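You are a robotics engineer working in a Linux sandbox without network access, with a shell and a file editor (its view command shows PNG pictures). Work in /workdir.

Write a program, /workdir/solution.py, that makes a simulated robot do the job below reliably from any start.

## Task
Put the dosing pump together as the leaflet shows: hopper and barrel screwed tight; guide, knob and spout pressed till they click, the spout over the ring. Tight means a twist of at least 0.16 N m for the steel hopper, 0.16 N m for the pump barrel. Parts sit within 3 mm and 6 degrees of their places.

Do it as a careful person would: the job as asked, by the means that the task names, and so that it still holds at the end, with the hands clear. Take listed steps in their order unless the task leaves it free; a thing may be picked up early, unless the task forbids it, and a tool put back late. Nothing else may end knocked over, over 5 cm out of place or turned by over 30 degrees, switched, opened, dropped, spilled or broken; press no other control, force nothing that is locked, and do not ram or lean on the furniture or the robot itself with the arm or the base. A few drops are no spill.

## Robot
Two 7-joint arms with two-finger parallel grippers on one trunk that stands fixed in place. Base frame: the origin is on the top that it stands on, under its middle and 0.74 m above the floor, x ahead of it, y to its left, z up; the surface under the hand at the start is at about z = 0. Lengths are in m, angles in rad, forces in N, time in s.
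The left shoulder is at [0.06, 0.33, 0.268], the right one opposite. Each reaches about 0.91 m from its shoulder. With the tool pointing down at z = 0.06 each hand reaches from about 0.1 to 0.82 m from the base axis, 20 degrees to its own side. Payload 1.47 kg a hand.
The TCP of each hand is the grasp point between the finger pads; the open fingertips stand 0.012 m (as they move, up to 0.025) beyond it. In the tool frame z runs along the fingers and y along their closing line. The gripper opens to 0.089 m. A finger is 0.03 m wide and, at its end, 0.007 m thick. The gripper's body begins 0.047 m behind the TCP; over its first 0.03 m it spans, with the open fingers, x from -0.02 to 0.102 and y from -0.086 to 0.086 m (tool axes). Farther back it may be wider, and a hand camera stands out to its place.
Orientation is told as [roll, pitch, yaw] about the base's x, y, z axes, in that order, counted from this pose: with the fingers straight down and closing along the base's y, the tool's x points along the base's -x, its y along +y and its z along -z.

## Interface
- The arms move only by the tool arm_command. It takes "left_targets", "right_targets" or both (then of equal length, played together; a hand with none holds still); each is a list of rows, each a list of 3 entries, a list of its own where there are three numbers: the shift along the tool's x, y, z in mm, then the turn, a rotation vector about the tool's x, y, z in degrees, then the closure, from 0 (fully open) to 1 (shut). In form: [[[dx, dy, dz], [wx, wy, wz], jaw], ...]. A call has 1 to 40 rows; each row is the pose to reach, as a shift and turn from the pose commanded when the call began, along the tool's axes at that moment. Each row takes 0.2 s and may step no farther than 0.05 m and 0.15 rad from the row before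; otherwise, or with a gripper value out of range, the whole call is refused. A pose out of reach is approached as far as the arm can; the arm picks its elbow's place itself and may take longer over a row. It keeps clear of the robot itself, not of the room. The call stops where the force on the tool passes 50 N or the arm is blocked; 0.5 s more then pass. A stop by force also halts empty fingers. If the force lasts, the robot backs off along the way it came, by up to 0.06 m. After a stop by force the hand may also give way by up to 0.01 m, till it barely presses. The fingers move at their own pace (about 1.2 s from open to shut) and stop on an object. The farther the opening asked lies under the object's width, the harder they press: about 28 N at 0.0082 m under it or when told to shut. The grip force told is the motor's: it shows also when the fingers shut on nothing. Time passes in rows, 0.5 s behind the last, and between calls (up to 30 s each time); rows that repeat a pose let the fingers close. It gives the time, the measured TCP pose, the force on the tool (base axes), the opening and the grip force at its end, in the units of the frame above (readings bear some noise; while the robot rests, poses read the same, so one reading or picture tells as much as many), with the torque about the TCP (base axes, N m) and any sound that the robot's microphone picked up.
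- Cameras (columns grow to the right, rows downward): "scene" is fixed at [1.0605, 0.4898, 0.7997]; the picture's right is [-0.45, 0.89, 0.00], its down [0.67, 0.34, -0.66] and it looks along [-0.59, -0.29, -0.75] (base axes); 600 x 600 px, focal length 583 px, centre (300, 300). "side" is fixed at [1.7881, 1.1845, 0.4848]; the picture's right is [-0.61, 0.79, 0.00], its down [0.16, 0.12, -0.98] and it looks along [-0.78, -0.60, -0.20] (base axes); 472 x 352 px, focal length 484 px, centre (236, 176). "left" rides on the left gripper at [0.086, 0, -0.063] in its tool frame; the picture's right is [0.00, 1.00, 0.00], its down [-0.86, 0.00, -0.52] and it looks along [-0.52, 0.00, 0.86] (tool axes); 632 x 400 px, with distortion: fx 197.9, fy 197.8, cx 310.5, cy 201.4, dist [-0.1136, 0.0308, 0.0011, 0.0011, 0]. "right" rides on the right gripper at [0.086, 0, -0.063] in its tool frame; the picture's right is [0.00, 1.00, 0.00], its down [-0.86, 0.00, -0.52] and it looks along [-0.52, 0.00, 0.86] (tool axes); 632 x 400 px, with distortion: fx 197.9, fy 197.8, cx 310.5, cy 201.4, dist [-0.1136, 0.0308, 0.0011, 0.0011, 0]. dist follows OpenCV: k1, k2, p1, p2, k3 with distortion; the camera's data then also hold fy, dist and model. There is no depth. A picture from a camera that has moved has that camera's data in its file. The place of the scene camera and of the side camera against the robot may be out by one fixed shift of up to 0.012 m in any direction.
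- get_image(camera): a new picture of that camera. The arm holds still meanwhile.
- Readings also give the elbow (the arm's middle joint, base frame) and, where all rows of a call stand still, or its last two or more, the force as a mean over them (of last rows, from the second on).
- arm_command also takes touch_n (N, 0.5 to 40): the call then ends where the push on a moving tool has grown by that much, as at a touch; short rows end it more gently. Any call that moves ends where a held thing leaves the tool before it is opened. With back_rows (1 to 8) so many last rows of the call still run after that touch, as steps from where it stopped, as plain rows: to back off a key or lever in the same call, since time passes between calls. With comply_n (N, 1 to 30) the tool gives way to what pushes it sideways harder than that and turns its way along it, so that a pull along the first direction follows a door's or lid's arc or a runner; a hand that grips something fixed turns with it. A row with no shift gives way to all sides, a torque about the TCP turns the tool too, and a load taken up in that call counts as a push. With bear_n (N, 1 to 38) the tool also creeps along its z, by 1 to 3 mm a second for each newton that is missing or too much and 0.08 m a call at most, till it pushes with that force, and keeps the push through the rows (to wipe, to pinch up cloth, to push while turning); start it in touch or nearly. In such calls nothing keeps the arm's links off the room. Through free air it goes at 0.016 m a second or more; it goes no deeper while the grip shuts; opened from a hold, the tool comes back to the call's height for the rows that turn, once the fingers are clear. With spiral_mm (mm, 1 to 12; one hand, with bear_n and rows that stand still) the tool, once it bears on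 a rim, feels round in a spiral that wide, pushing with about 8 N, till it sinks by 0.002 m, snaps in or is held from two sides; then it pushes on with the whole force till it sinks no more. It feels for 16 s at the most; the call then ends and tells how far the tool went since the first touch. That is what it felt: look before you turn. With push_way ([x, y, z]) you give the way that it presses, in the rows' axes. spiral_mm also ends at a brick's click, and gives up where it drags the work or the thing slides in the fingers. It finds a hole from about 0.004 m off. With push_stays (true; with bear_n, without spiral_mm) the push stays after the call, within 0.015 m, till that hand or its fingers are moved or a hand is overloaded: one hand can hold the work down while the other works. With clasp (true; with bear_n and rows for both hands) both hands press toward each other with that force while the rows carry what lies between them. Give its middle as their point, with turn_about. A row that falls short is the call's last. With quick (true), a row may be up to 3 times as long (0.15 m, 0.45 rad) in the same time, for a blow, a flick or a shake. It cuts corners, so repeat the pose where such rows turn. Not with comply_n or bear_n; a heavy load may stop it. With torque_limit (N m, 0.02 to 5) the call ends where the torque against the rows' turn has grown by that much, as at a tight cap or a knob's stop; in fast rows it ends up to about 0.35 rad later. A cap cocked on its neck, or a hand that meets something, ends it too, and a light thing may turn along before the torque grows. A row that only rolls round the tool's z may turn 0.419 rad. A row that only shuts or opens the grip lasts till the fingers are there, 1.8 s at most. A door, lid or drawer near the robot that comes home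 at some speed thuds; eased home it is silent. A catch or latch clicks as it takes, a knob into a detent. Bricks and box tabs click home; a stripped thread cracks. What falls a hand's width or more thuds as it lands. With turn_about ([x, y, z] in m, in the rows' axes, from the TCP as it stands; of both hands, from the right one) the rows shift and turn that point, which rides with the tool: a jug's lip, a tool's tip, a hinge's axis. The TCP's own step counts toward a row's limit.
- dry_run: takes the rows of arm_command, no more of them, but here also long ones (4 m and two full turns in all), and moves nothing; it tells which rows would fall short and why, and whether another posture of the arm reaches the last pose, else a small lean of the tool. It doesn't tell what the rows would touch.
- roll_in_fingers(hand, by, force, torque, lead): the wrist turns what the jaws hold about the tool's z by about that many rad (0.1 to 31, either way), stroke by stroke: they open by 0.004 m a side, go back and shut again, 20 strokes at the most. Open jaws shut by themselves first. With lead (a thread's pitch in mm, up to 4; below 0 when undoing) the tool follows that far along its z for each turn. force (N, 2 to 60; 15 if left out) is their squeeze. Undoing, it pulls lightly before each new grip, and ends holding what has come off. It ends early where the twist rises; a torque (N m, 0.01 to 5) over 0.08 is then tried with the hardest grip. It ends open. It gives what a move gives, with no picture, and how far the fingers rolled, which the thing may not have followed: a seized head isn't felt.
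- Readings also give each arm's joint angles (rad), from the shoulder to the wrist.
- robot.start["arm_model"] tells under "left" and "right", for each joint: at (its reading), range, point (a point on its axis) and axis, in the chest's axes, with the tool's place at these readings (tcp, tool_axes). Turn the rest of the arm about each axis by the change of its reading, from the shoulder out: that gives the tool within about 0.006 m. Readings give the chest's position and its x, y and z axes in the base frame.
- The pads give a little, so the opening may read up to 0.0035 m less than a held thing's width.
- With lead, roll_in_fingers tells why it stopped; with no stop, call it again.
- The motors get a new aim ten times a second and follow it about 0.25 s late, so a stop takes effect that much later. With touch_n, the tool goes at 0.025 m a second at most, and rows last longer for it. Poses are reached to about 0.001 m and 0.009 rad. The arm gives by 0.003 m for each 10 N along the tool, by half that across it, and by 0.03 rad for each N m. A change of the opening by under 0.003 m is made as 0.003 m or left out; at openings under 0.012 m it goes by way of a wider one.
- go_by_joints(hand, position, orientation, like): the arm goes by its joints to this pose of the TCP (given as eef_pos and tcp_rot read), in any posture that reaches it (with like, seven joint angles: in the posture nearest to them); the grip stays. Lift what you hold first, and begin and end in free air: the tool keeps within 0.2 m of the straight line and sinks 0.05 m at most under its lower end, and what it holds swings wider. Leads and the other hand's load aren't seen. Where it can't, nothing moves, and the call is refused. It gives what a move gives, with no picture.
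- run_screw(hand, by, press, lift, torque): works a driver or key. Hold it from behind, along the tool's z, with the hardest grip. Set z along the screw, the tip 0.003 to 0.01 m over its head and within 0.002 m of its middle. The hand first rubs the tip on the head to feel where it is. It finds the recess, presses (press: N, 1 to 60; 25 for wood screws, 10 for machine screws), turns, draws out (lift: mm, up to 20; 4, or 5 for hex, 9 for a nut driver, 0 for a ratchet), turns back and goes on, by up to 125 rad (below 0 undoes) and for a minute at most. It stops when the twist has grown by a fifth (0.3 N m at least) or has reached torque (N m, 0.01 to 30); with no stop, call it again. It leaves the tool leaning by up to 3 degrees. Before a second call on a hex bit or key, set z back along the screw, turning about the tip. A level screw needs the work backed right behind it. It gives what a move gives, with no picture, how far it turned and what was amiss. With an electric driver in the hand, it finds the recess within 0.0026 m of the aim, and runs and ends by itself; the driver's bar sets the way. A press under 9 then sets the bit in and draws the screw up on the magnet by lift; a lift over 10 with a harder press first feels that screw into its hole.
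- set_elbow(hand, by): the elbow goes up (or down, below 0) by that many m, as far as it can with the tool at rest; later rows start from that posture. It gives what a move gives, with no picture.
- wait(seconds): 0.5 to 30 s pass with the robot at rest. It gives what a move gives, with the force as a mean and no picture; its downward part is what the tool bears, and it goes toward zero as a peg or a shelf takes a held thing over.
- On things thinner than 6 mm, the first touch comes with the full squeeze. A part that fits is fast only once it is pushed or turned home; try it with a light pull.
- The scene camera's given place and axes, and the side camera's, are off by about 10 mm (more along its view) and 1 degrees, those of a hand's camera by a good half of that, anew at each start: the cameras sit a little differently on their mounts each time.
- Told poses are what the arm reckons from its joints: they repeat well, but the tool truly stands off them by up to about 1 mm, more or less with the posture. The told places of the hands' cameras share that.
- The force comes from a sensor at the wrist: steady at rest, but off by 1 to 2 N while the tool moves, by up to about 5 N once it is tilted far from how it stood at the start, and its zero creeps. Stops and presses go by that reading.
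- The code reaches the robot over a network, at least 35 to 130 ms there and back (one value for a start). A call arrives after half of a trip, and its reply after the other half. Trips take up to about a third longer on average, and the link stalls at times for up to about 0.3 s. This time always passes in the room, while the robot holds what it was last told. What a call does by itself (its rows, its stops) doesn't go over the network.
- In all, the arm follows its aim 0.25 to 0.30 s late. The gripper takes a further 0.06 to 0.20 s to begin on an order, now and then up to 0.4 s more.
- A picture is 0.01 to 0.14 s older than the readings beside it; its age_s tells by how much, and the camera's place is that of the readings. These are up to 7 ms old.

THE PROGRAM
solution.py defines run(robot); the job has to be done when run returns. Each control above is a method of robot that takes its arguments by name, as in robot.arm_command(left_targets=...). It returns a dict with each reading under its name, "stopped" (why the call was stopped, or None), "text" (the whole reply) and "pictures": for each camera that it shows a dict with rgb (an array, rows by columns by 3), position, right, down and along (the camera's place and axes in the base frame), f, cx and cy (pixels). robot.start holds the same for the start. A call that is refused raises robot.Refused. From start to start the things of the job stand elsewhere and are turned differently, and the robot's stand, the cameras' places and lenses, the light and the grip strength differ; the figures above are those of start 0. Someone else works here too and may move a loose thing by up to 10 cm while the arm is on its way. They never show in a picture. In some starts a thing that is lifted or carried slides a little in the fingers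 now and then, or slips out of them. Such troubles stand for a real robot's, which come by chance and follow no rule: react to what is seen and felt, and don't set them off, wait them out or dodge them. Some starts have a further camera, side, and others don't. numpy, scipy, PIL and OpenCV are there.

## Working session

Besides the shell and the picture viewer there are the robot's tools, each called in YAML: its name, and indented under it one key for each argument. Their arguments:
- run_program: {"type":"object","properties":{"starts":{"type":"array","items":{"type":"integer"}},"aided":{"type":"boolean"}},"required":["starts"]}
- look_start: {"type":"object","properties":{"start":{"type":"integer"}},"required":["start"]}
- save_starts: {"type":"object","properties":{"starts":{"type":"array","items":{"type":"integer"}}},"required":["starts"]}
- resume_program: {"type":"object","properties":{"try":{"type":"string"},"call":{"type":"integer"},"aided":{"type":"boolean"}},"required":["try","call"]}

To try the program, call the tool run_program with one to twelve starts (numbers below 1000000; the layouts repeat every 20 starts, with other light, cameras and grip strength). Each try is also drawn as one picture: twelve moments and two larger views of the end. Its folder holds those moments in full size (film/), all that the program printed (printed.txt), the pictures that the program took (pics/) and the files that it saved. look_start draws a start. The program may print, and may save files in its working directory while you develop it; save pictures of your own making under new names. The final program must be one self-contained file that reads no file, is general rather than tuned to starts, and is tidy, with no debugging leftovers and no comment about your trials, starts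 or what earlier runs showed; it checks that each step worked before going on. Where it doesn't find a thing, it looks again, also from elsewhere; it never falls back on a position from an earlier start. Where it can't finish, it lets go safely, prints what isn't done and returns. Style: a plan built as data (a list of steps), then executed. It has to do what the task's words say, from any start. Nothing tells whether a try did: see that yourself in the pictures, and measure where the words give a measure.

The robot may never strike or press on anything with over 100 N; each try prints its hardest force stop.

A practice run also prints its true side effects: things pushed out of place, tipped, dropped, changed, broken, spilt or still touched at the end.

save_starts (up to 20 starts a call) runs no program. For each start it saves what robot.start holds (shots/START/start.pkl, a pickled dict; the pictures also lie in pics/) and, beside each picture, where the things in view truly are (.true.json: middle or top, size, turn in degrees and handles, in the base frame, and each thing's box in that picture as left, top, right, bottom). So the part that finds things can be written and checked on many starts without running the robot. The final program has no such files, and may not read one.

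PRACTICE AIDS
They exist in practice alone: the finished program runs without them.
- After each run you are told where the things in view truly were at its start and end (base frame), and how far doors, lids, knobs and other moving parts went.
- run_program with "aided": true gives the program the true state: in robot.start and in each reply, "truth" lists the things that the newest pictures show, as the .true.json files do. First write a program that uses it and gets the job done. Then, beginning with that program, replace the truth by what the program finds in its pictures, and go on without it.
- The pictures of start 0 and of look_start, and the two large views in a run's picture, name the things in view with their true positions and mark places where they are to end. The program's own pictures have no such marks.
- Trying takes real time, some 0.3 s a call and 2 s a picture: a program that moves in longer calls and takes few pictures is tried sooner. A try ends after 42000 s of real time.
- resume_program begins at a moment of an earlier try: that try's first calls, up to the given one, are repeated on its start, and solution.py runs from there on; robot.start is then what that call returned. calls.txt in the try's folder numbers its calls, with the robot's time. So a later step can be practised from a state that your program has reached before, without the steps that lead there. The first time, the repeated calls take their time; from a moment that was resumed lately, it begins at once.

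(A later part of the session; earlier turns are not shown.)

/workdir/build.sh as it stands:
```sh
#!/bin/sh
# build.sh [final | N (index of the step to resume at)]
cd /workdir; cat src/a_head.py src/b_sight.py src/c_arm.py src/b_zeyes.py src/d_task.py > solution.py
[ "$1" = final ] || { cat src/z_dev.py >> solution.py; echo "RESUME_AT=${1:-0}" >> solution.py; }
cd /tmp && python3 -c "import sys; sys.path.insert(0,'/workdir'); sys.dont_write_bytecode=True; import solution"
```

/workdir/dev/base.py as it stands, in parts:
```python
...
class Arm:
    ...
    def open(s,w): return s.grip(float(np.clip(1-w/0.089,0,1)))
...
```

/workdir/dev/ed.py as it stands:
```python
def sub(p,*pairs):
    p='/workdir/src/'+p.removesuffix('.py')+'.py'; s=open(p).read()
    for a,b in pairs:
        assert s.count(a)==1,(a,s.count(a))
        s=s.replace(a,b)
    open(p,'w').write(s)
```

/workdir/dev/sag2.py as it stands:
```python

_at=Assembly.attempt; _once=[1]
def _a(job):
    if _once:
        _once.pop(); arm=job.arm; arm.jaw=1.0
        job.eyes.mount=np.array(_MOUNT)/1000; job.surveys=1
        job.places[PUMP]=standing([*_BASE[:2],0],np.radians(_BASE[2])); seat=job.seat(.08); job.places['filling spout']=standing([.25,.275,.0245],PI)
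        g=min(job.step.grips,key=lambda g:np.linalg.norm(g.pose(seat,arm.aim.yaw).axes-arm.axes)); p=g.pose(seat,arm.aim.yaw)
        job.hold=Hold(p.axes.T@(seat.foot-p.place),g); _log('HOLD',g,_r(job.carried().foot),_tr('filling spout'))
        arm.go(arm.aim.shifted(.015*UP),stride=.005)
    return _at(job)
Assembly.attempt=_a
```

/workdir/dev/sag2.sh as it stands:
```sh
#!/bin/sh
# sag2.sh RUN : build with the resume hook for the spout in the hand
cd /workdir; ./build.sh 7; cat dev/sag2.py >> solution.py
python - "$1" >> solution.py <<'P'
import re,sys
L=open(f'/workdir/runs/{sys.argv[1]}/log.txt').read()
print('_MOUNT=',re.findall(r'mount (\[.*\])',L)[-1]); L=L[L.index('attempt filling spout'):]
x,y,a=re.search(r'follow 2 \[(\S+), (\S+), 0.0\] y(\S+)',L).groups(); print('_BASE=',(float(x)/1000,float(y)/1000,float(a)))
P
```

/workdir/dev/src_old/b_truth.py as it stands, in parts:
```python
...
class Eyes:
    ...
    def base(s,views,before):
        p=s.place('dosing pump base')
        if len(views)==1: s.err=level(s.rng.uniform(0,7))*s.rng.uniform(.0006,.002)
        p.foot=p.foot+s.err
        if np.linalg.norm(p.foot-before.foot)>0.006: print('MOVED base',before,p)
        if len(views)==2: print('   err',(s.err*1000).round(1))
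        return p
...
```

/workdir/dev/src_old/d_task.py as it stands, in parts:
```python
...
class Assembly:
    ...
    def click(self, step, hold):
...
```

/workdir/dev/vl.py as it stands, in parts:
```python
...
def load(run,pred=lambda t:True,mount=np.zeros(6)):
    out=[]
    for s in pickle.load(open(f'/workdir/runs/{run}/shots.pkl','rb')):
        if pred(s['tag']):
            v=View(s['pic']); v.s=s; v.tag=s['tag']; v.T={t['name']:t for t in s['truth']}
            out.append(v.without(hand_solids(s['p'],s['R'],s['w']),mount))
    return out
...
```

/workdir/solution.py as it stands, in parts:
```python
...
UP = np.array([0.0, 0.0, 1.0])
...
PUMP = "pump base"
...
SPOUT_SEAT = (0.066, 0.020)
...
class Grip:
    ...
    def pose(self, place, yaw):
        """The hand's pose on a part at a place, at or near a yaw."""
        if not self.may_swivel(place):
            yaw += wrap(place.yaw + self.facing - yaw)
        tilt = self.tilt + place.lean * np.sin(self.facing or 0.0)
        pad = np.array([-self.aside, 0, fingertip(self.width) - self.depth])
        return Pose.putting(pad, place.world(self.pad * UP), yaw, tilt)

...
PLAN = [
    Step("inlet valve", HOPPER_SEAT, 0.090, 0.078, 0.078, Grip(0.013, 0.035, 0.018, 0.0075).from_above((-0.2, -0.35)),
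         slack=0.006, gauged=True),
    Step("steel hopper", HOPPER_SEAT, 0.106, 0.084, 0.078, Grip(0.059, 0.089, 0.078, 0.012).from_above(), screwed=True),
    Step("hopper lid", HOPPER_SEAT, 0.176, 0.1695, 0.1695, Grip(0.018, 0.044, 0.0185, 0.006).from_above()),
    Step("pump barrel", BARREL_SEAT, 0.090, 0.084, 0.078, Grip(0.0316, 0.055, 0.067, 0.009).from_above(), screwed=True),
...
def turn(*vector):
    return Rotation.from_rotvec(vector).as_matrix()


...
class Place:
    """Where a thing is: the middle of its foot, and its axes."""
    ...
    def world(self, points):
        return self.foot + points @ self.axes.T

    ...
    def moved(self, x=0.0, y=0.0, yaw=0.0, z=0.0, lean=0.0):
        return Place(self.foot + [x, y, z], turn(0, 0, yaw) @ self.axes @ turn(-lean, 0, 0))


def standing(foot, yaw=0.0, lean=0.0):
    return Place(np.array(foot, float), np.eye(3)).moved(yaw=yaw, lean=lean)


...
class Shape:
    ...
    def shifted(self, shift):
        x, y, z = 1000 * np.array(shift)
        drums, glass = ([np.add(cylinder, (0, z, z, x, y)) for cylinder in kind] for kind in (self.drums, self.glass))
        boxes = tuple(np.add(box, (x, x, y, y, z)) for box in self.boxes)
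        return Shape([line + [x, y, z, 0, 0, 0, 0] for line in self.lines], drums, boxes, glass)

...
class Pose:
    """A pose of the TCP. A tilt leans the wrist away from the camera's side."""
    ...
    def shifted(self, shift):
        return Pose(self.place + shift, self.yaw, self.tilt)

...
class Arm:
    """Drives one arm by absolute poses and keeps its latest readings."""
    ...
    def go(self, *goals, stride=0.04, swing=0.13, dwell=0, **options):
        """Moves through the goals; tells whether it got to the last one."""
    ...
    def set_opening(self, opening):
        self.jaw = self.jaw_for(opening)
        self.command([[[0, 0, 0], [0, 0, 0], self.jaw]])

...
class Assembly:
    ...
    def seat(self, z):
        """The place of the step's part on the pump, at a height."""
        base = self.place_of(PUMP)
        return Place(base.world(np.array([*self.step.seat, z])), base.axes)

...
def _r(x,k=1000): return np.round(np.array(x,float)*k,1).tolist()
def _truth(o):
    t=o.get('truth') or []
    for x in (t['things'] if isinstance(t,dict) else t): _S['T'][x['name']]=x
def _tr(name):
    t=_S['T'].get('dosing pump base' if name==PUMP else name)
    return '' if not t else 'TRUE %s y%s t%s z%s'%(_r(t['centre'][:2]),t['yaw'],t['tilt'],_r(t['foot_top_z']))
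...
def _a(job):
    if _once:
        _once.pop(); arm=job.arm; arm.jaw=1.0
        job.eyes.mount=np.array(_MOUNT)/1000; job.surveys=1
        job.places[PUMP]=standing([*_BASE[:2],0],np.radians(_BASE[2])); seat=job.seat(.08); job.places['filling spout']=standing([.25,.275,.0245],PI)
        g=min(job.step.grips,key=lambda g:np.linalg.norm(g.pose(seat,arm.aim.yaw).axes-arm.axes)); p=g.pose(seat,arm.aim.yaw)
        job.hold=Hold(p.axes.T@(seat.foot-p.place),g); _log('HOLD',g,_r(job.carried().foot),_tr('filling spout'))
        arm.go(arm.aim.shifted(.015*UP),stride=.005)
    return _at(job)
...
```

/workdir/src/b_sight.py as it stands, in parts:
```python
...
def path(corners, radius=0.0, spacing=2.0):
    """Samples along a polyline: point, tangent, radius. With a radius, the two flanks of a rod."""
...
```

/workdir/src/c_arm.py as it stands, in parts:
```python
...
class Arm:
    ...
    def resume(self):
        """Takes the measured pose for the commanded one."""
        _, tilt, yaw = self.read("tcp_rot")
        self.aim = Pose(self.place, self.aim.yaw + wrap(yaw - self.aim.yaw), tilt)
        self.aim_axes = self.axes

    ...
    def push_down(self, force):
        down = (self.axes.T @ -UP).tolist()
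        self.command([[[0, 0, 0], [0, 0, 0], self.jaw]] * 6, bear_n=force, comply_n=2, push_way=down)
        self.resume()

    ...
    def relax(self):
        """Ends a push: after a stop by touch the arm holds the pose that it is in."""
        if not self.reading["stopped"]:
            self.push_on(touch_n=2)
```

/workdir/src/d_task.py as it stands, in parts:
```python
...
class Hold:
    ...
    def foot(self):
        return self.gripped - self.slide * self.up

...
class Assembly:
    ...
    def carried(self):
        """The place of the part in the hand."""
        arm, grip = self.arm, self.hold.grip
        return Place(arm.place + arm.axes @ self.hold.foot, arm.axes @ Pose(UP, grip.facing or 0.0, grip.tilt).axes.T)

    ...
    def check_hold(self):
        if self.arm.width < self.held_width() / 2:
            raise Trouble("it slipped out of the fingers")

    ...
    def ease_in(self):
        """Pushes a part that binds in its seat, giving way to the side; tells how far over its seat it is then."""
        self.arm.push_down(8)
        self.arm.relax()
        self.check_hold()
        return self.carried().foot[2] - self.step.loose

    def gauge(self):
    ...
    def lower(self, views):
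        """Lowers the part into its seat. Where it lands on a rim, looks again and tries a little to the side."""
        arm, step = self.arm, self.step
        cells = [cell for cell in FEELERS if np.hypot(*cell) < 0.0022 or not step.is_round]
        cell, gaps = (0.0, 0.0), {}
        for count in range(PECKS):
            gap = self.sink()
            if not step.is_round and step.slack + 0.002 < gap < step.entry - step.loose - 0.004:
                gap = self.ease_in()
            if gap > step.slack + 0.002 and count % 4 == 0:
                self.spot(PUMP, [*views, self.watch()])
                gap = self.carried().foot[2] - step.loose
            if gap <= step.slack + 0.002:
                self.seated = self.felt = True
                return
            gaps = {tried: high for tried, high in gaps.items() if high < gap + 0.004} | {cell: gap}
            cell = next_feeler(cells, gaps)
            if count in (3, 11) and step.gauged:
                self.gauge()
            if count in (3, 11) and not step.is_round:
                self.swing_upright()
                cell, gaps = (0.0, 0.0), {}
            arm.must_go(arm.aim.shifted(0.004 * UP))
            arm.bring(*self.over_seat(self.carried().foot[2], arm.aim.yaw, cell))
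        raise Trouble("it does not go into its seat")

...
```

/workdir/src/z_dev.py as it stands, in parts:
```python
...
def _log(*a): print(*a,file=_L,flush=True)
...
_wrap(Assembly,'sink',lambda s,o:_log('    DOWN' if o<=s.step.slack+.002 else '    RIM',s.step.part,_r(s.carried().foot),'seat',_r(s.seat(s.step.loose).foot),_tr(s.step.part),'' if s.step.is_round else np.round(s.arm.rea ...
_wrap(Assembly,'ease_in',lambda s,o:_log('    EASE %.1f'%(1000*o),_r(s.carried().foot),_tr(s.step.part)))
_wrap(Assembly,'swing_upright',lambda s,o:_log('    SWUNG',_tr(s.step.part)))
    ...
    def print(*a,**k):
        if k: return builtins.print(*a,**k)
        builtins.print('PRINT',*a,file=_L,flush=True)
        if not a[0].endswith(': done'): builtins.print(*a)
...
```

```bash
cd /workdir; sed -n 545,575p runs/062_start96/calls.txt; python3 - <<'P'
import pickle
s=pickle.load(open('shots/0/start.pkl','rb'))
for j in s['arm_model']['left']['joints'] if 'joints' in s['arm_model']['left'] else s['arm_model']['left']: print(j)
P
```

```text
545 869.7 s arm_command
546 870.7 s arm_command
547 871.6 s arm_command
548 876.6 s arm_command
549 877.8 s arm_command
550 877.9 s get_image
551 880.4 s arm_command
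552 881.4 s arm_command
553 884.7 s arm_command
554 886.5 s arm_command
555 887.4 s arm_command
556 888.5 s arm_command
557 889.9 s arm_command
558 892.5 s arm_command
559 892.5 s get_image
560 893.2 s dry_run
561 895.8 s arm_command
562 897.0 s arm_command
563 898.0 s arm_command
564 900.5 s arm_command
565 901.9 s arm_command
566 903.1 s arm_command
567 904.3 s arm_command
568 905.5 s arm_command
569 906.7 s arm_command
570 907.9 s arm_command
571 910.5 s arm_command
572 910.5 s get_image
573 912.0 s arm_command
at
range
point
axis
slides
tcp
tool_axes
```

```bash
cd /workdir && ./build.sh 7 && cat >> solution.py <<'P'

def run(robot):
    arm=Arm(robot,'left',robot.start); arm.jaw=1.0
    g=PLAN[7].presses[1]; base=standing([.5547,.171,0],np.radians(85.8)); seat=Place(base.world(np.array([*SPOUT_SEAT,.065])),base.axes)
    g=min(PLAN[7].presses,key=lambda g:np.linalg.norm(g.pose(seat,arm.aim.yaw).axes-arm.axes))
    print(_r(arm.place),_r(g.pose(seat,arm.aim.yaw).place),arm.width)
    for a in (0.05,0.1,0.15,0.2):
        p=g.pose(seat.moved(yaw=a),arm.aim.yaw)
        arm.go(p,swing=.05,dwell=2); _truth(robot.get_image(camera='scene'))
        print(a,'Tz %.3f'%arm.twist,_r(arm.force,1),arm.width,_tr('filling spout'),_tr(PUMP))
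    arm.set_opening(.016); arm.go(arm.aim.shifted(.04*UP)); _truth(robot.get_image(camera='scene')); print(_tr('filling spout'),_tr(PUMP))
P
python3 - <<'P'
import pickle
s=pickle.load(open('/workdir/shots/0/start.pkl','rb'))
print(s['arm_model']['left']['range'])
P
```

```text
[[-3.05433, 3.05433], [-2.02458, 2.05949], [-3.05433, 3.05433], [-0.05236, 3.15905], [-3.05433, 3.05433], [-1.65806, 3.10669], [-3.05433, 3.05433]]
```

resume_program:
  try: "062_start96"
  call: 566
  aided: true

```text
start 96: the program ran to its end; ended at 908 s after 11 calls; force stops 0; side effects: none; picture: runs/063_start96/film.png
truly, at the start (base frame, m): dosing pump base middle [0.556, 0.172, 0.045], turned 86.0 degrees; inlet valve middle [0.722, 0.334, 0.018], turned -175.0 degrees; pump piston middle [0.325, 0.17, 0.056], turned 180.0 degrees; hopper lid middle [0.803, 0.325, 0.018], turned -175.0 degrees; steel hopper middle [0.806, 0.22, 0.053], turned -175.0 degrees; pump barrel middle [0.245, 0.17, 0.042], turned 180.0 degrees; rod guide middle [0.327, 0.235, 0.012], turned 180.0 degrees; piston knob middle [0.327, 0.302, 0.016], turned 180.0 degrees; filling spout middle [0.25, 0.298, 0.052], turned 180.0 degrees; dosing pump leaflet middle [0.446, -0.068, 0.133], turned -173.0 degrees; washed pump tray middle [0.285, 0.23, 0.02], turned 180.0 degrees
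truly, at the end (base frame, m): dosing pump base middle [0.555, 0.172, 0.045], turned 86.0 degrees; pump piston middle [0.536, 0.181, 0.13], turned -62.0 degrees; hopper lid middle [0.53, 0.111, 0.183], turned 160.0 degrees; steel hopper middle [0.531, 0.111, 0.127], turned 175.0 degrees; pump barrel middle [0.536, 0.181, 0.116], turned -42.0 degrees; rod guide middle [0.536, 0.181, 0.152], turned -45.0 degrees; piston knob middle [0.536, 0.181, 0.186], turned -88.0 degrees; filling spout middle [0.614, 0.219, 0.011], turned -35.0 degrees; washed pump tray middle [0.285, 0.23, 0.02], turned -180.0 degrees; washed hopper tray middle [0.772, 0.273, 0.006], turned -175.0 degrees; dosing pump leaflet middle [0.446, -0.068, 0.133], turned -173.0 degrees; night cream pot middle [0.505, 0.16, -0.189], turned 180.0 degrees; type holder middle [0.685, 0.111, -0.183], turned 180.0 degrees
[525.8, 238.6, 139.0] [526.1, 239.3, 126.8] 0.0
0.05 Tz -0.050 [0.0, 0.3, -0.4] 0.0 TRUE [614.0, 219.0] y-35.0 t88 z[-1.0, 22.0] TRUE [555.0, 172.0] y86.0 t0 z[0.0, 90.0]
0.1 Tz -0.030 [-0.2, 0.2, -0.5] 0.0 TRUE [614.0, 219.0] y-35.0 t88 z[-1.0, 22.0] TRUE [555.0, 172.0] y86.0 t0 z[0.0, 90.0]
0.15 Tz -0.020 [0.1, 0.1, -0.2] 0.0 TRUE [614.0, 219.0] y-35.0 t88 z[-1.0, 22.0] TRUE [555.0, 172.0] y86.0 t0 z[0.0, 90.0]
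0.2 Tz -0.050 [0.0, 0.4, -0.6] 0.0 TRUE [614.0, 219.0] y-35.0 t88 z[-1.0, 22.0] TRUE [555.0, 172.0] y86.0 t0 z[0.0, 90.0]
TRUE [614.0, 219.0] y-35.0 t88 z[-1.0, 22.0] TRUE [555.0, 172.0] y86.0 t0 z[0.0, 90.0]
```

```bash
cd /workdir; ls runs | tail -14; for s in 95 97 99 101; do echo == $s; sed -n '/attempt filling spout/,$p' runs/059_start$s/log.txt | grep -v "follow\|spot" | cut -c1-180; done
```

```text
058_start93
058_start94
059_start100
059_start101
059_start87
059_start95
059_start96
059_start97
059_start98
059_start99
060_start96
061_start96
062_start96
063_start96
== 95
#351 attempt filling spout
    grip tilt 0.54 1.42 world 0.54 w19 rest 0.00 swivel 1.75
    elbow [-0.05, 0.39, 0.54] [0.6, -0.59, 0.3, 2.81, -0.26, 1.25, 2.37]
#357 take 
   #363 t626 touch_=6 p [248.2, 262.9, 70.2] rot [0.0, 0.54, -1.73] F [-0.3, -0.6, -0.2] Tz -0.04 w40.0   
    weight 0.60 TRUE [250.0, 298.0] y180.0 t1 z[54.0, 109.0]
#365 carry 
#376 lower 
   #378 t653 touch_=3 p [508.4, 319.1, 115.8] rot [0.0, 0.53, 2.39] F [-0.4, -0.3, -0.7] Tz 0.02 w18.9 foot [516.5, 311.3, 70.3]  
   #379 t655 touch_=3 p [509.0, 319.1, 110.3] rot [0.0, 0.53, 2.39] F [-0.5, -0.2, 0.2] Tz 0.01 w18.9 foot [517.1, 311.3, 64.8] w 5 (left hand): the force on the too 
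    DOWN filling spout [517.1, 311.3, 64.8] seat [516.6, 311.3, 65.0] TRUE [536.0, 297.0] y55.0 t1 z[64.0, 120.0]
#381 press 
#381 inspect 
     swing 1.8 share 0.45 TRUE [537.0, 298.0] y56.0 t2 z[63.0, 120.0]
   #392 t672 touch_=4 p [506.5, 318.4, 126.7] rot [0.0, 0.58, 2.53] F [-0.3, -0.4, 0.6] Tz 0.02 w6.3  w 3 (left hand): the force on the too 
   #393 t674 bear_n=10 comply=2 p [507.4, 318.4, 125.8] rot [-0.0, 0.59, 2.53] F [-2.8, -0.3, 10.7] Tz 0.01 w6.3   
   #394 t676 bear_n=18 comply=2 p [505.4, 319.5, 123.4] rot [-0.0, 0.62, 2.53] F [-4.6, 0.4, 17.0] Tz -0.02 w6.3   ['heard: snap']
   #395 t676 touch_=2 p [505.2, 319.4, 123.5] rot [-0.0, 0.62, 2.53] F [3.4, -0.2, 0.0] Tz 0.03 w6.3  w 2 (left hand): the force on the too 
#398 inspect 
     swing -0.3 share 0.41 TRUE [536.0, 297.0] y54.0 t0 z[64.0, 118.0]
PRINT filling spout: done
#400 withdraw 
end calls 401 t 683.9 cpu 85
== 97
#329 attempt filling spout
    grip tilt 0.54 1.42 world 0.54 w19 rest 0.00 swivel 1.75
    elbow [-0.04, 0.39, 0.54] [0.66, -0.58, 0.24, 2.81, -0.29, 1.26, 2.39]
#335 take 
   #341 t617 touch_=6 p [247.7, 264.1, 70.0] rot [-0.0, 0.54, -1.7] F [-0.4, -0.8, -0.7] Tz -0.04 w40.0   
    weight 0.70 TRUE [250.0, 299.0] y-180.0 t2 z[55.0, 111.0]
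#343 carry 
#353 lower 
   #354 t641 touch_=3 p [500.7, 315.2, 122.1] rot [0.0, 0.53, 2.94] F [-0.5, 1.0, -0.3] Tz 0.01 w18.9 foot [511.6, 313.0, 76.4] w 17 (left hand): the force on the to 
    RIM filling spout [511.6, 313.0, 76.4] seat [511.4, 312.4, 65.0] TRUE [534.0, 310.0] y87.0 t2 z[75.0, 132.0]
   #359 t649 touch_=3 p [501.2, 315.0, 121.9] rot [-0.0, 0.53, 2.94] F [0.0, 1.1, -0.7] Tz 0.00 w18.9 foot [512.3, 312.9, 76.3] w 10 (left hand): the force on the to 
    RIM filling spout [512.3, 312.9, 76.3] seat [511.4, 312.4, 65.0] TRUE [535.0, 310.0] y87.0 t2 z[75.0, 132.0]
   #363 t654 touch_=3 p [502.0, 314.6, 122.5] rot [0.0, 0.54, 2.95] F [-1.2, 0.7, -0.5] Tz -0.01 w18.9 foot [513.3, 312.2, 77.0] w 7 (left hand): the force on the too 
    RIM filling spout [513.3, 312.2, 77.0] seat [511.4, 312.4, 65.0] TRUE [536.0, 309.0] y87.0 t2 z[76.0, 132.0]
   #367 t661 touch_=3 p [500.6, 315.5, 110.9] rot [-0.0, 0.54, 2.94] F [-0.5, 0.7, -1.4] Tz -0.02 w18.9 foot [511.9, 313.3, 65.4]  
   #368 t663 touch_=3 p [500.9, 315.4, 110.1] rot [-0.0, 0.54, 2.94] F [-1.4, 0.3, 0.0] Tz -0.01 w18.9 foot [512.2, 313.2, 64.6] w 2 (left hand): the force on the too 
    DOWN filling spout [512.2, 313.2, 64.6] seat [511.4, 312.4, 65.0] TRUE [535.0, 310.0] y87.0 t2 z[64.0, 120.0]
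#370 press 
#370 inspect 
     swing 2.1 share 0.42 TRUE [535.0, 311.0] y88.0 t3 z[63.0, 120.0]
   #380 t679 touch_=4 p [497.3, 312.8, 127.0] rot [-0.01, 0.58, 3.08] F [-0.4, 1.0, -0.5] Tz -0.02 w6.4  w 3 (left hand): the force on the too 
   #381 t681 bear_n=10 comply=2 p [499.3, 313.6, 125.8] rot [0.0, 0.59, 3.09] F [-3.7, 1.4, 9.4] Tz -0.03 w6.4   
   #382 t683 bear_n=18 comply=2 p [496.8, 313.9, 123.9] rot [0.0, 0.6, 3.09] F [-4.5, 1.1, 15.6] Tz 0.03 w6.4   ['heard: snap']
   #383 t684 touch_=2 p [496.3, 314.0, 123.8] rot [0.0, 0.6, 3.09] F [1.7, 1.0, -1.2] Tz 0.04 w6.4  w 2 (left hand): the force on the too 
#386 inspect 
     swing 0.9 share 0.43 TRUE [534.0, 310.0] y87.0 t0 z[64.0, 118.0]
PRINT filling spout: done
#388 withdraw 
end calls 389 t 692.2 cpu 86
== 99
#360 attempt filling spout
    grip tilt 0.54 1.42 world 0.54 w19 rest 0.00 swivel 1.75
    elbow [-0.06, 0.37, 0.54] [0.5, -0.61, 0.4, 2.81, -0.21, 1.24, 2.31]
#366 take 
   #372 t642 touch_=6 p [248.7, 264.4, 70.5] rot [-0.0, 0.54, -1.73] F [-0.2, -0.6, 0.1] Tz 0.00 w40.5   
    weight 0.80 TRUE [250.0, 298.0] y180.0 t1 z[54.0, 109.0]
#374 carry 
#382 lower 
   #384 t666 touch_=3 p [535.1, 265.6, 116.6] rot [0.0, 0.54, 2.59] F [-0.6, 0.6, -0.9] Tz 0.01 w18.9 foot [544.4, 259.9, 70.9]  
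   #385 t668 touch_=3 p [535.3, 265.8, 110.4] rot [0.0, 0.54, 2.59] F [-1.5, 0.4, 0.6] Tz 0.02 w18.9 foot [544.6, 260.1, 64.7] w 5 (left hand): the force on the too 
    DOWN filling spout [544.6, 260.1, 64.7] seat [544.5, 259.9, 65.0] TRUE [566.0, 251.0] y67.0 t1 z[65.0, 120.0]
#387 press 
#387 inspect 
     swing 2.2 share 0.42 TRUE [566.0, 251.0] y69.0 t2 z[63.0, 120.0]
   #397 t684 touch_=4 p [532.2, 264.4, 127.0] rot [-0.0, 0.58, 2.74] F [-0.6, 1.0, 0.1] Tz -0.02 w6.3  w 2 (left hand): the force on the too 
   #398 t686 bear_n=10 comply=2 p [533.1, 264.6, 125.8] rot [-0.0, 0.59, 2.74] F [-3.4, 0.9, 12.5] Tz 0.00 w6.3   
   #399 t688 bear_n=18 comply=2 p [531.8, 265.1, 124.0] rot [0.0, 0.61, 2.74] F [-5.6, 0.4, 19.4] Tz -0.04 w6.3   ['heard: snap']
   #400 t688 touch_=2 p [530.4, 265.8, 124.3] rot [0.0, 0.6, 2.74] F [-0.5, 2.3, -0.1] Tz 0.01 w6.3  w 2 (left hand): the force on the too 
#403 inspect 
     swing 0.1 share 0.46 TRUE [565.0, 251.0] y67.0 t0 z[64.0, 118.0]
PRINT filling spout: done
#405 withdraw 
end calls 406 t 696.0 cpu 85
== 101
#364 attempt filling spout
    grip tilt -0.54 -1.72 world -0.54 w19 rest 0.00 swivel -1.39
    elbow [-0.07, 0.39, 0.53] [0.52, -0.68, 0.3, 2.88, -0.28, 1.24, -0.88]
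#370 take 
   #372 t650 touch_=6 p [248.1, 264.0, 70.2] rot [-0.0, -0.54, 1.42] F [0.1, 0.1, 1.0] Tz 0.02 w39.5   
    weight 0.40 TRUE [250.0, 299.0] y-179.0 t1 z[54.0, 110.0]
#374 carry 
#381 lower 
   #383 t673 touch_=3 p [505.1, 131.8, 117.2] rot [-0.0, -0.54, 2.74] F [-0.5, 0.6, -0.3] Tz 0.04 w18.8 foot [494.0, 136.6, 71.3]  
   #384 t675 touch_=3 p [505.8, 131.6, 110.6] rot [-0.0, -0.54, 2.74] F [-0.5, 1.0, 0.6] Tz 0.05 w18.8 foot [494.6, 136.4, 64.8] w 5 (left hand): the force on the too 
    DOWN filling spout [494.6, 136.4, 64.8] seat [494.6, 136.5, 65.0] TRUE [472.0, 142.0] y-103.0 t1 z[65.0, 120.0]
#386 press 
#386 inspect 
     swing -0.3 share 0.44 TRUE [472.0, 142.0] y-104.0 t1 z[64.0, 120.0]
   #396 t692 touch_=4 p [507.8, 133.0, 126.5] rot [0.0, -0.58, 2.88] F [-0.4, 0.7, 0.8] Tz 0.08 w6.5  w 3 (left hand): the force on the too 
   #397 t694 bear_n=10 comply=2 p [508.8, 132.8, 126.5] rot [0.0, -0.58, 2.89] F [-1.4, 1.4, 9.8] Tz 0.07 w6.5   
   #398 t695 bear_n=18 comply=2 p [508.6, 132.1, 125.2] rot [-0.0, -0.62, 2.89] F [-2.1, 1.4, 17.1] Tz 0.06 w6.5   
   #399 t697 bear_n=25 comply=2 p [509.2, 132.9, 122.8] rot [0.0, -0.64, 2.88] F [-1.4, 1.4, 24.9] Tz 0.07 w6.5   ['heard: snap']
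   #400 t698 touch_=2 p [509.2, 132.9, 122.8] rot [0.0, -0.63, 2.88] F [-1.2, 1.0, 1.0] Tz 0.08 w6.5  w 3 (left hand): the force on the too 
#403 inspect 
     swing -0.9 share 0.42 TRUE [472.0, 143.0] y-105.0 t0 z[64.0, 118.0]
PRINT filling spout: done
#405 withdraw 
end calls 406 t 706.0 cpu 84
```

```bash
cd /workdir && grep "follow" runs/059_start95/log.txt | tail -1; sed -n 392,398p runs/059_start95/calls.txt; ./build.sh 7 && cat >> solution.py <<'P'

def run(robot):
    arm=Arm(robot,'left',robot.start); arm.jaw=1.0
    print(_r(arm.place),arm.width)
    if not .004<arm.width<.009: return
    axis=np.array([.5166,.3113,0]); p0=arm.aim
    for a in (0.04,0.08,0.12,0.16,0.2):
        p=Pose(axis+turn(0,0,a)@(p0.place-axis),p0.yaw+a,p0.tilt)
        arm.go(p,swing=.05,dwell=2); _truth(robot.get_image(camera='scene'))
        print(a,'Tz %.3f'%arm.twist,_r(arm.force,1),arm.width,_tr('filling spout'),_tr(PUMP))
    arm.set_opening(.016); arm.go(arm.aim.shifted(.04*UP)); _truth(robot.get_image(camera='scene')); print(_tr('filling spout'),_tr(PUMP))
P
```

```text
     follow 1 [495.5, 245.4, 0.0] y54.9 share 0.66
392 672.0 s arm_command
393 673.8 s arm_command
394 675.5 s arm_command
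395 676.5 s arm_command
396 677.4 s arm_command
397 678.6 s arm_command
398 680.0 s arm_command
```

resume_program:
  try: "059_start95"
  call: 395
  aided: true

```text
start 95: the program ran to its end; ended at 685 s after 13 calls; force stops 0; side effects: none; picture: runs/064_start95/film.png
truly, at the start (base frame, m): dosing pump base middle [0.495, 0.245, 0.045], turned 55.0 degrees; inlet valve middle [0.74, 0.298, 0.018], turned -173.0 degrees; pump piston middle [0.325, 0.17, 0.056], turned 180.0 degrees; hopper lid middle [0.822, 0.293, 0.018], turned -173.0 degrees; steel hopper middle [0.829, 0.188, 0.053], turned -173.0 degrees; pump barrel middle [0.245, 0.17, 0.042], turned 180.0 degrees; rod guide middle [0.327, 0.235, 0.012], turned 180.0 degrees; piston knob middle [0.327, 0.302, 0.016], turned 180.0 degrees; filling spout middle [0.25, 0.298, 0.052], turned 180.0 degrees; dosing pump leaflet middle [0.46, -0.045, 0.133], turned -170.0 degrees; washed pump tray middle [0.285, 0.23, 0.02], turned 180.0 degrees
truly, at the end (base frame, m): dosing pump base middle [0.495, 0.245, 0.045], turned 55.0 degrees; inlet valve middle [0.444, 0.207, 0.092], turned 173.0 degrees; pump piston middle [0.484, 0.263, 0.13], turned -93.0 degrees; hopper lid middle [0.443, 0.206, 0.183], turned 172.0 degrees; steel hopper middle [0.443, 0.206, 0.127], turned -172.0 degrees; pump barrel middle [0.484, 0.263, 0.116], turned -75.0 degrees; rod guide middle [0.484, 0.263, 0.152], turned -71.0 degrees; piston knob middle [0.484, 0.263, 0.186], turned -120.0 degrees; filling spout middle [0.535, 0.298, 0.091], turned 54.0 degrees; washed pump tray middle [0.285, 0.23, 0.02], turned 180.0 degrees; washed hopper tray middle [0.793, 0.239, 0.006], turned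 -173.0 degrees; dosing pump leaflet middle [0.46, -0.045, 0.133], turned -170.0 degrees; night cream pot middle [0.505, 0.16, -0.189], turned 180.0 degrees; type holder middle [0.685, 0.111, -0.183], turned 180.0 degrees
[505.1, 319.1, 123.5] 0.0063
0.04 Tz -0.110 [3.5, 0.8, 0.5] 0.0067 TRUE [535.0, 298.0] y54.0 t0 z[64.0, 118.0] TRUE [495.0, 245.0] y55.0 t0 z[0.0, 90.0]
0.08 Tz -0.160 [2.8, 0.6, 0.0] 0.007 TRUE [535.0, 298.0] y54.0 t0 z[64.0, 118.0] TRUE [495.0, 245.0] y55.0 t0 z[0.0, 90.0]
0.12 Tz -0.170 [3.3, 1.2, 0.4] 0.007 TRUE [535.0, 298.0] y54.0 t0 z[64.0, 118.0] TRUE [495.0, 245.0] y55.0 t0 z[0.0, 90.0]
0.16 Tz -0.220 [2.1, 0.1, 0.7] 0.0078 TRUE [535.0, 298.0] y54.0 t0 z[64.0, 118.0] TRUE [495.0, 245.0] y55.0 t0 z[0.0, 90.0]
0.2 Tz -0.240 [2.9, 0.0, 1.2] 0.0081 TRUE [535.0, 298.0] y54.0 t0 z[64.0, 118.0] TRUE [495.0, 245.0] y55.0 t0 z[0.0, 90.0]
TRUE [535.0, 298.0] y54.0 t0 z[64.0, 118.0] TRUE [495.0, 245.0] y55.0 t0 z[0.0, 90.0]
```

```bash
cd /workdir; grep -l . runs/*/log.txt | wc -l; grep -H "touch_=3.*snap" runs/*/log.txt | cut -c1-200 | head; for f in runs/05[3-9]*/log.txt runs/036*/log.txt; do sed -n '/attempt filling spout/,$p' $f | grep -m1 "swing" | cut -c1-70; done | awk '{print $2}' | tr '\n' ' '; cat dev/ed.py
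```

```text
96
0.5 -1.3 -1.5 -0.7 -2.2 -1.0 1.6 -1.4 -0.2 1.9 -0.1 -0.8 1.0 1.4 1.0 -4.9 1.3 1.4 1.8 0.9 -0.5 1.0 -0.3 1.8 2.1 2.2 0.7 -0.2 -3.7 -5.0 2.2 -5.7 0.7 def sub(p,*pairs):
    p='/workdir/src/'+p.removesuffix('.py')+'.py'; s=open(p).read()
    for a,b in pairs:
        assert s.count(a)==1,(a,s.count(a))
        s=s.replace(a,b)
    open(p,'w').write(s)
```

```bash
cd /workdir && python3 - <<'P'
import sys; sys.path.insert(0,'dev')
from ed import sub
sub('d_task',('''        """Pushes a part that binds in its seat, giving way to the side; tells how far over its seat it is then."""
        self.arm.push_down(8)
        self.arm.relax()
        self.check_hold()
        return self.carried().foot[2] - self.step.loose
''','''        """Pushes a part that binds in its seat, giving way to the side; it stops short of the click."""
        arm = self.arm
        arm.go(arm.aim.shifted((self.step.loose + 0.001 - self.carried().foot[2]) * UP), stride=0.001, comply_n=2)
        arm.resume()
        arm.relax()
'''),('''                gap = self.ease_in()
''','''                self.ease_in()
                gap = self.carried().foot[2] - step.loose
'''))
sub('z_dev',("_log('    EASE %.1f'%(1000*o),","_log('    EASE',"))
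P
dev/sag2.sh 059_start96
```

```text
(no output)
```

resume_program:
  try: "059_start96"
  call: 347
  aided: true

```text
start 96: the program ran to its end; ended at 706 s after 64 calls; force stops 0; side effects: none; picture: runs/065_start96/film.png
truly, at the start (base frame, m): dosing pump base middle [0.556, 0.172, 0.045], turned 86.0 degrees; inlet valve middle [0.722, 0.334, 0.018], turned -175.0 degrees; pump piston middle [0.325, 0.17, 0.056], turned 180.0 degrees; hopper lid middle [0.803, 0.325, 0.018], turned -175.0 degrees; steel hopper middle [0.806, 0.22, 0.053], turned -175.0 degrees; pump barrel middle [0.245, 0.17, 0.042], turned 180.0 degrees; rod guide middle [0.327, 0.235, 0.012], turned 180.0 degrees; piston knob middle [0.327, 0.302, 0.016], turned 180.0 degrees; filling spout middle [0.25, 0.298, 0.052], turned 180.0 degrees; dosing pump leaflet middle [0.446, -0.068, 0.133], turned -173.0 degrees; washed pump tray middle [0.285, 0.23, 0.02], turned 180.0 degrees
truly, at the end (base frame, m): dosing pump base middle [0.555, 0.172, 0.045], turned 86.0 degrees; pump piston middle [0.536, 0.181, 0.13], turned -62.0 degrees; hopper lid middle [0.53, 0.111, 0.183], turned 160.0 degrees; steel hopper middle [0.531, 0.111, 0.127], turned 175.0 degrees; pump barrel middle [0.536, 0.181, 0.116], turned -42.0 degrees; rod guide middle [0.536, 0.181, 0.152], turned -45.0 degrees; piston knob middle [0.536, 0.181, 0.186], turned -88.0 degrees; filling spout middle [0.563, 0.238, 0.091], turned 86.0 degrees; washed pump tray middle [0.285, 0.23, 0.02], turned -180.0 degrees; dosing pump leaflet middle [0.446, -0.068, 0.133], turned -173.0 degrees; washed hopper tray middle [0.772, 0.273, 0.006], turned -175.0 degrees
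```

```bash
cd /workdir && d=$(ls -d runs/*_start96 | tail -1); echo $d; grep -v "follow\|spot" $d/log.txt | cut -c1-200
```

```text
runs/065_start96
HOLD Grip(width=0.019, opening=0.04, pad=np.float64(0.02688376789149047), depth=0.003, tilt=0.54, facing=1.4207963267948966, aside=0.0, rest=0.0) [539.7, 237.8, 76.9] TRUE [563.0, 237.0] y88.0 t8 z[70
#3 attempt filling spout
#3 carry 
#9 lower 
   #10 t628 touch_=3 p [528.9, 241.0, 122.7] rot [0.0, 0.54, 2.91] F [-0.7, -0.6, 1.3] Tz 0.00 w18.9 foot [540.0, 238.4, 77.0] w 17 (left hand): the force on the to 
    RIM filling spout [540.0, 238.4, 77.0] seat [539.5, 238.5, 65.0] TRUE [563.0, 238.0] y88.0 t9 z[69.0, 133.0] [-1.94, 0.11, -0.05]
   #16 t636 touch_=3 p [529.4, 240.1, 122.5] rot [-0.0, 0.54, 2.92] F [-0.7, -0.2, 1.1] Tz -0.02 w18.9 foot [540.6, 237.7, 76.8] w 9 (left hand): the force on the too 
    RIM filling spout [540.6, 237.7, 76.8] seat [539.4, 238.3, 65.0] TRUE [564.0, 237.0] y88.0 t10 z[68.0, 133.0] [-2.05, -0.03, -0.05]
   #20 t642 touch_=3 p [530.9, 240.9, 122.3] rot [0.0, 0.54, 2.92] F [-0.6, -0.1, 0.9] Tz 0.00 w18.9 foot [541.8, 238.3, 76.5] w 9 (left hand): the force on the too 
    RIM filling spout [541.8, 238.3, 76.5] seat [539.4, 238.3, 65.0] TRUE [565.0, 238.0] y88.0 t10 z[68.0, 133.0] [-2.07, 0.05, -0.04]
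   #27 t650 touch_=3 p [530.2, 240.9, 122.5] rot [-0.0, 0.54, 2.92] F [-0.9, 0.1, 1.3] Tz -0.04 w18.9 foot [541.2, 238.6, 76.7] w 10 (left hand): the force on the to 
    RIM filling spout [541.2, 238.6, 76.7] seat [539.4, 238.3, 65.0] TRUE [564.0, 238.0] y88.0 t11 z[67.0, 133.0] [-2.13, -0.02, -0.04]
    SWUNG TRUE [564.0, 239.0] y88.0 t3 z[86.0, 143.0]
   #36 t664 touch_=3 p [528.6, 241.0, 122.9] rot [0.0, 0.54, 2.92] F [1.0, -0.1, 0.5] Tz -0.04 w18.2 foot [539.7, 238.4, 77.2]  
   #37 t665 touch_=3 p [528.8, 240.8, 122.3] rot [0.0, 0.54, 2.92] F [-0.2, 0.0, -0.2] Tz -0.01 w18.2 foot [539.8, 238.3, 76.5] w 2 (left hand): the force on the too 
    RIM filling spout [539.8, 238.3, 76.5] seat [539.4, 238.3, 65.0] TRUE [563.0, 238.0] y89.0 t1 z[76.0, 131.0] [-1.93, 0.01, -0.05]
   #42 t675 touch_=3 p [528.6, 241.3, 111.3] rot [0.0, 0.54, 2.92] F [0.0, 0.0, -0.9] Tz -0.01 w18.2 foot [539.5, 238.6, 65.5]  
   #43 t676 touch_=3 p [528.9, 241.2, 111.0] rot [0.0, 0.54, 2.92] F [-1.1, 0.6, 1.5] Tz -0.02 w18.2 foot [540.0, 238.7, 65.3] w 2 (left hand): the force on the too 
    DOWN filling spout [540.0, 238.7, 65.3] seat [539.4, 238.5, 65.0] TRUE [563.0, 238.0] y89.0 t1 z[65.0, 120.0] [-2.56, -0.32, -0.09]
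#45 press 
#45 inspect 
     swing 2.4 share 0.49 TRUE [564.0, 238.0] y87.0 t2 z[63.0, 120.0]
   #55 t693 touch_=4 p [526.6, 239.1, 126.9] rot [0.0, 0.58, 3.07] F [-0.4, 0.7, 0.3] Tz -0.01 w6.4  w 3 (left hand): the force on the too 
   #56 t695 bear_n=10 comply=2 p [527.8, 239.3, 125.8] rot [0.01, 0.59, 3.07] F [-0.1, 0.4, 8.5] Tz -0.02 w6.4   
   #57 t697 bear_n=18 comply=2 p [526.0, 239.9, 123.8] rot [0.01, 0.61, 3.07] F [-3.6, 0.8, 17.4] Tz 0.00 w6.4   ['heard: snap']
   #58 t698 touch_=2 p [525.3, 239.9, 123.9] rot [0.01, 0.61, 3.07] F [-2.5, 0.4, -0.3] Tz -0.02 w6.4  w 2 (left hand): the force on the too 
#61 inspect 
     swing 1.7 share 0.49 TRUE [563.0, 238.0] y86.0 t0 z[64.0, 118.0]
PRINT filling spout: done
#63 withdraw 
end calls 64 t 705.5 cpu 8
```

```bash
cd /workdir; dev/sag2.sh 059_start95 && sed -i 's/job.hold=Hold(p.axes.T@(seat.foot-p.place),g);/job.hold=Hold(p.axes.T@(seat.foot-p.place),replace(g,tilt=g.tilt+.11));/' solution.py && grep -c "tilt=g.tilt+.11" solution.py
```

```text
1
```

resume_program:
  try: "059_start95"
  call: 376
  aided: true

```text
start 95: the program ran to its end; ended at 698 s after 37 calls; force stops 0; side effects: none; picture: runs/066_start95/film.png
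truly, at the start (base frame, m): dosing pump base middle [0.495, 0.245, 0.045], turned 55.0 degrees; inlet valve middle [0.74, 0.298, 0.018], turned -173.0 degrees; pump piston middle [0.325, 0.17, 0.056], turned 180.0 degrees; hopper lid middle [0.822, 0.293, 0.018], turned -173.0 degrees; steel hopper middle [0.829, 0.188, 0.053], turned -173.0 degrees; pump barrel middle [0.245, 0.17, 0.042], turned 180.0 degrees; rod guide middle [0.327, 0.235, 0.012], turned 180.0 degrees; piston knob middle [0.327, 0.302, 0.016], turned 180.0 degrees; filling spout middle [0.25, 0.298, 0.052], turned 180.0 degrees; dosing pump leaflet middle [0.46, -0.045, 0.133], turned -170.0 degrees; washed pump tray middle [0.285, 0.23, 0.02], turned 180.0 degrees
truly, at the end (base frame, m): dosing pump base middle [0.495, 0.245, 0.045], turned 55.0 degrees; inlet valve middle [0.444, 0.207, 0.092], turned 173.0 degrees; pump piston middle [0.484, 0.263, 0.13], turned -93.0 degrees; hopper lid middle [0.443, 0.206, 0.183], turned 172.0 degrees; steel hopper middle [0.443, 0.206, 0.127], turned -172.0 degrees; pump barrel middle [0.484, 0.263, 0.116], turned -75.0 degrees; rod guide middle [0.484, 0.263, 0.152], turned -71.0 degrees; piston knob middle [0.484, 0.263, 0.186], turned -120.0 degrees; filling spout middle [0.536, 0.297, 0.091], turned 54.0 degrees; washed pump tray middle [0.285, 0.23, 0.02], turned 180.0 degrees; dosing pump leaflet middle [0.46, -0.045, 0.133], turned -170.0 degrees; washed hopper tray middle [0.793, 0.239, 0.006], turned -173.0 degrees
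```

```bash
cd /workdir && d=$(ls -d runs/*_start95 | tail -1); echo $d; grep -v "follow\|spot" $d/log.txt | cut -c1-200
```

```text
runs/066_start95
HOLD Grip(width=0.019, opening=0.04, pad=np.float64(0.02688376789149047), depth=0.003, tilt=0.54, facing=1.4207963267948966, aside=0.0, rest=0.0) [516.2, 311.1, 85.8] TRUE [536.0, 297.0] y55.0 t1 z[86
#3 attempt filling spout
#3 carry 
#13 lower 
   #15 t668 touch_=3 p [505.1, 322.7, 114.1] rot [0.0, 0.66, 2.38] F [0.5, -0.3, -0.5] Tz 0.02 w18.9 foot [517.0, 311.2, 70.0]  
   #16 t669 touch_=3 p [505.4, 322.3, 111.6] rot [0.0, 0.65, 2.38] F [-0.2, -0.3, 0.3] Tz 0.01 w18.9 foot [517.2, 310.9, 67.4] w 4 (left hand): the force on the too 
    DOWN filling spout [517.2, 310.9, 67.4] seat [516.4, 311.2, 65.0] TRUE [534.0, 299.0] y55.0 t6 z[68.0, 128.0] [-1.66, -0.43, 0.13]
#18 press 
#18 inspect 
     swing 9.0 share 0.47 TRUE [538.0, 300.0] y63.0 t3 z[63.0, 120.0]
   #28 t686 touch_=4 p [506.4, 318.3, 126.5] rot [-0.0, 0.58, 2.53] F [-0.8, -0.3, 0.8] Tz 0.05 w6.3  w 3 (left hand): the force on the too 
   #29 t688 bear_n=10 comply=2 p [507.2, 318.3, 125.5] rot [-0.01, 0.59, 2.53] F [-2.7, -0.4, 11.1] Tz 0.03 w6.3   
   #30 t690 bear_n=18 comply=2 p [505.7, 319.1, 123.5] rot [-0.0, 0.62, 2.52] F [-5.1, 0.9, 17.3] Tz -0.04 w6.3   ['heard: snap']
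   #31 t691 touch_=2 p [505.0, 319.4, 123.8] rot [-0.0, 0.62, 2.52] F [2.0, 0.5, -0.3] Tz 0.03 w6.3  w 2 (left hand): the force on the too 
#34 inspect 
     swing -0.6 share 0.40 TRUE [536.0, 297.0] y54.0 t0 z[64.0, 118.0]
PRINT filling spout: done
#36 withdraw 
end calls 37 t 698.2 cpu 4
```

```bash
cd /workdir && sed -i 's/tilt=g.tilt+.11/tilt=g.tilt+.18/' solution.py && grep -c "tilt=g.tilt+.18" solution.py
```

```text
1
```

resume_program:
  try: "059_start95"
  call: 376
  aided: true

```text
start 95: the program ran to its end; ended at 724 s after 57 calls; force stops 0; side effects: none; picture: runs/067_start95/film.png
truly, at the start (base frame, m): dosing pump base middle [0.495, 0.245, 0.045], turned 55.0 degrees; inlet valve middle [0.74, 0.298, 0.018], turned -173.0 degrees; pump piston middle [0.325, 0.17, 0.056], turned 180.0 degrees; hopper lid middle [0.822, 0.293, 0.018], turned -173.0 degrees; steel hopper middle [0.829, 0.188, 0.053], turned -173.0 degrees; pump barrel middle [0.245, 0.17, 0.042], turned 180.0 degrees; rod guide middle [0.327, 0.235, 0.012], turned 180.0 degrees; piston knob middle [0.327, 0.302, 0.016], turned 180.0 degrees; filling spout middle [0.25, 0.298, 0.052], turned 180.0 degrees; dosing pump leaflet middle [0.46, -0.045, 0.133], turned -170.0 degrees; washed pump tray middle [0.285, 0.23, 0.02], turned 180.0 degrees
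truly, at the end (base frame, m): dosing pump base middle [0.495, 0.246, 0.045], turned 55.0 degrees; pump piston middle [0.484, 0.264, 0.13], turned -93.0 degrees; hopper lid middle [0.443, 0.206, 0.183], turned 172.0 degrees; steel hopper middle [0.443, 0.206, 0.127], turned -171.0 degrees; pump barrel middle [0.483, 0.264, 0.116], turned -75.0 degrees; rod guide middle [0.483, 0.264, 0.152], turned -71.0 degrees; piston knob middle [0.484, 0.264, 0.186], turned -120.0 degrees; filling spout middle [0.535, 0.298, 0.091], turned 54.0 degrees; washed pump tray middle [0.285, 0.23, 0.02], turned 180.0 degrees; dosing pump leaflet middle [0.46, -0.045, 0.133], turned -170.0 degrees; washed hopper tray middle [0.793, 0.239, 0.006], turned -173.0 degrees
```

```bash
cd /workdir && d=$(ls -d runs/*_start95 | tail -1); echo $d; grep -v "follow\|spot" $d/log.txt | cut -c1-200
```

```text
runs/067_start95
HOLD Grip(width=0.019, opening=0.04, pad=np.float64(0.02688376789149047), depth=0.003, tilt=0.54, facing=1.4207963267948966, aside=0.0, rest=0.0) [516.2, 311.1, 85.8] TRUE [536.0, 297.0] y55.0 t1 z[86
#3 attempt filling spout
#3 carry 
#10 lower 
   #11 t665 touch_=3 p [503.2, 324.3, 115.4] rot [0.01, 0.72, 2.39] F [0.6, -0.6, -0.2] Tz 0.02 w18.9 foot [517.1, 310.8, 72.4] w 22 (left hand): the force on the to 
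    RIM filling spout [517.1, 310.8, 72.4] seat [516.3, 311.4, 65.0] TRUE [533.0, 301.0] y55.0 t10 z[72.0, 137.0] [-1.68, -0.47, 0.1]
   #12 t667 comply=2 p [503.0, 324.3, 113.9] rot [-0.0, 0.73, 2.38] F [-2.4, -1.1, 12.4] Tz -0.05 w18.9 foot [517.3, 310.9, 71.0]  
   #13 t668 touch_=2 p [503.1, 324.2, 113.7] rot [-0.01, 0.73, 2.38] F [0.7, -0.4, 0.2] Tz 0.00 w18.9 foot [517.4, 310.9, 70.8] w 2 (left hand): the force on the too 
    EASE [517.4, 310.9, 70.8] TRUE [533.0, 301.0] y55.0 t10 z[70.0, 135.0]
   #18 t674 touch_=3 p [503.0, 324.2, 114.0] rot [0.0, 0.72, 2.39] F [0.6, 0.4, 0.4] Tz 0.02 w18.9 foot [517.0, 310.9, 71.0] w 8 (left hand): the force on the too 
    RIM filling spout [517.0, 310.9, 71.0] seat [516.0, 311.6, 65.0] TRUE [532.0, 301.0] y55.0 t11 z[71.0, 136.0] [-1.68, -0.47, 0.09]
   #19 t676 comply=2 p [503.0, 324.0, 113.8] rot [-0.0, 0.72, 2.38] F [-3.4, 1.5, 11.9] Tz 0.01 w18.9 foot [517.1, 310.8, 70.8]  
   #20 t677 touch_=2 p [502.6, 324.0, 113.4] rot [-0.01, 0.72, 2.38] F [2.9, -1.1, -1.4] Tz 0.06 w18.9 foot [516.8, 310.8, 70.5] w 2 (left hand): the force on the too 
    EASE [516.8, 310.8, 70.5] TRUE [533.0, 300.0] y56.0 t7 z[71.0, 133.0]
   #27 t684 touch_=3 p [503.2, 323.5, 117.8] rot [0.0, 0.72, 2.38] F [-0.7, -0.2, -0.1] Tz 0.03 w18.9 foot [517.3, 310.0, 74.9] w 3 (left hand): the force on the too 
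    RIM filling spout [517.3, 310.0, 74.9] seat [516.0, 311.6, 65.0] TRUE [533.0, 300.0] y56.0 t7 z[75.0, 137.0] [-1.67, -0.47, 0.1]
   #33 t691 touch_=3 p [503.4, 324.5, 116.9] rot [0.0, 0.72, 2.39] F [0.3, -0.6, -0.8] Tz 0.03 w18.9 foot [517.3, 311.3, 73.8] w 9 (left hand): the force on the too 
    RIM filling spout [517.3, 311.3, 73.8] seat [516.0, 311.6, 65.0] TRUE [533.0, 301.0] y57.0 t6 z[74.0, 135.0] [-1.67, -0.46, 0.1]
   #34 t693 comply=2 p [502.9, 324.1, 112.0] rot [0.0, 0.72, 2.39] F [0.8, -1.6, 4.9] Tz 0.01 w18.9 foot [516.9, 310.9, 69.0]  
   #35 t694 touch_=2 p [502.9, 324.1, 112.0] rot [0.0, 0.72, 2.39] F [0.2, -0.6, 0.4] Tz 0.03 w18.9 foot [517.0, 310.8, 69.0] w 2 (left hand): the force on the too 
    EASE [517.0, 310.8, 69.0] TRUE [533.0, 301.0] y57.0 t8 z[69.0, 132.0]
#37 press 
#37 inspect 
     swing 4.2 share 0.43 TRUE [536.0, 299.0] y59.0 t2 z[63.0, 120.0]
   #48 t712 touch_=4 p [504.6, 318.8, 126.8] rot [-0.01, 0.58, 2.53] F [-0.3, 0.2, 0.8] Tz 0.01 w6.3  w 3 (left hand): the force on the too 
   #49 t714 bear_n=10 comply=2 p [505.9, 319.3, 125.9] rot [-0.01, 0.59, 2.53] F [-2.6, -0.5, 10.5] Tz 0.00 w6.3   
   #50 t715 bear_n=18 comply=2 p [504.7, 319.6, 123.6] rot [-0.01, 0.62, 2.53] F [-5.0, 0.9, 16.7] Tz -0.01 w6.3   ['heard: snap']
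   #51 t716 touch_=2 p [503.7, 320.4, 123.7] rot [-0.01, 0.61, 2.53] F [0.8, 1.4, 0.0] Tz 0.02 w6.3  w 2 (left hand): the force on the too 
#54 inspect 
     swing -1.1 share 0.45 TRUE [535.0, 298.0] y54.0 t0 z[64.0, 118.0]
PRINT filling spout: done
#56 withdraw 
end calls 57 t 723.8 cpu 6
```

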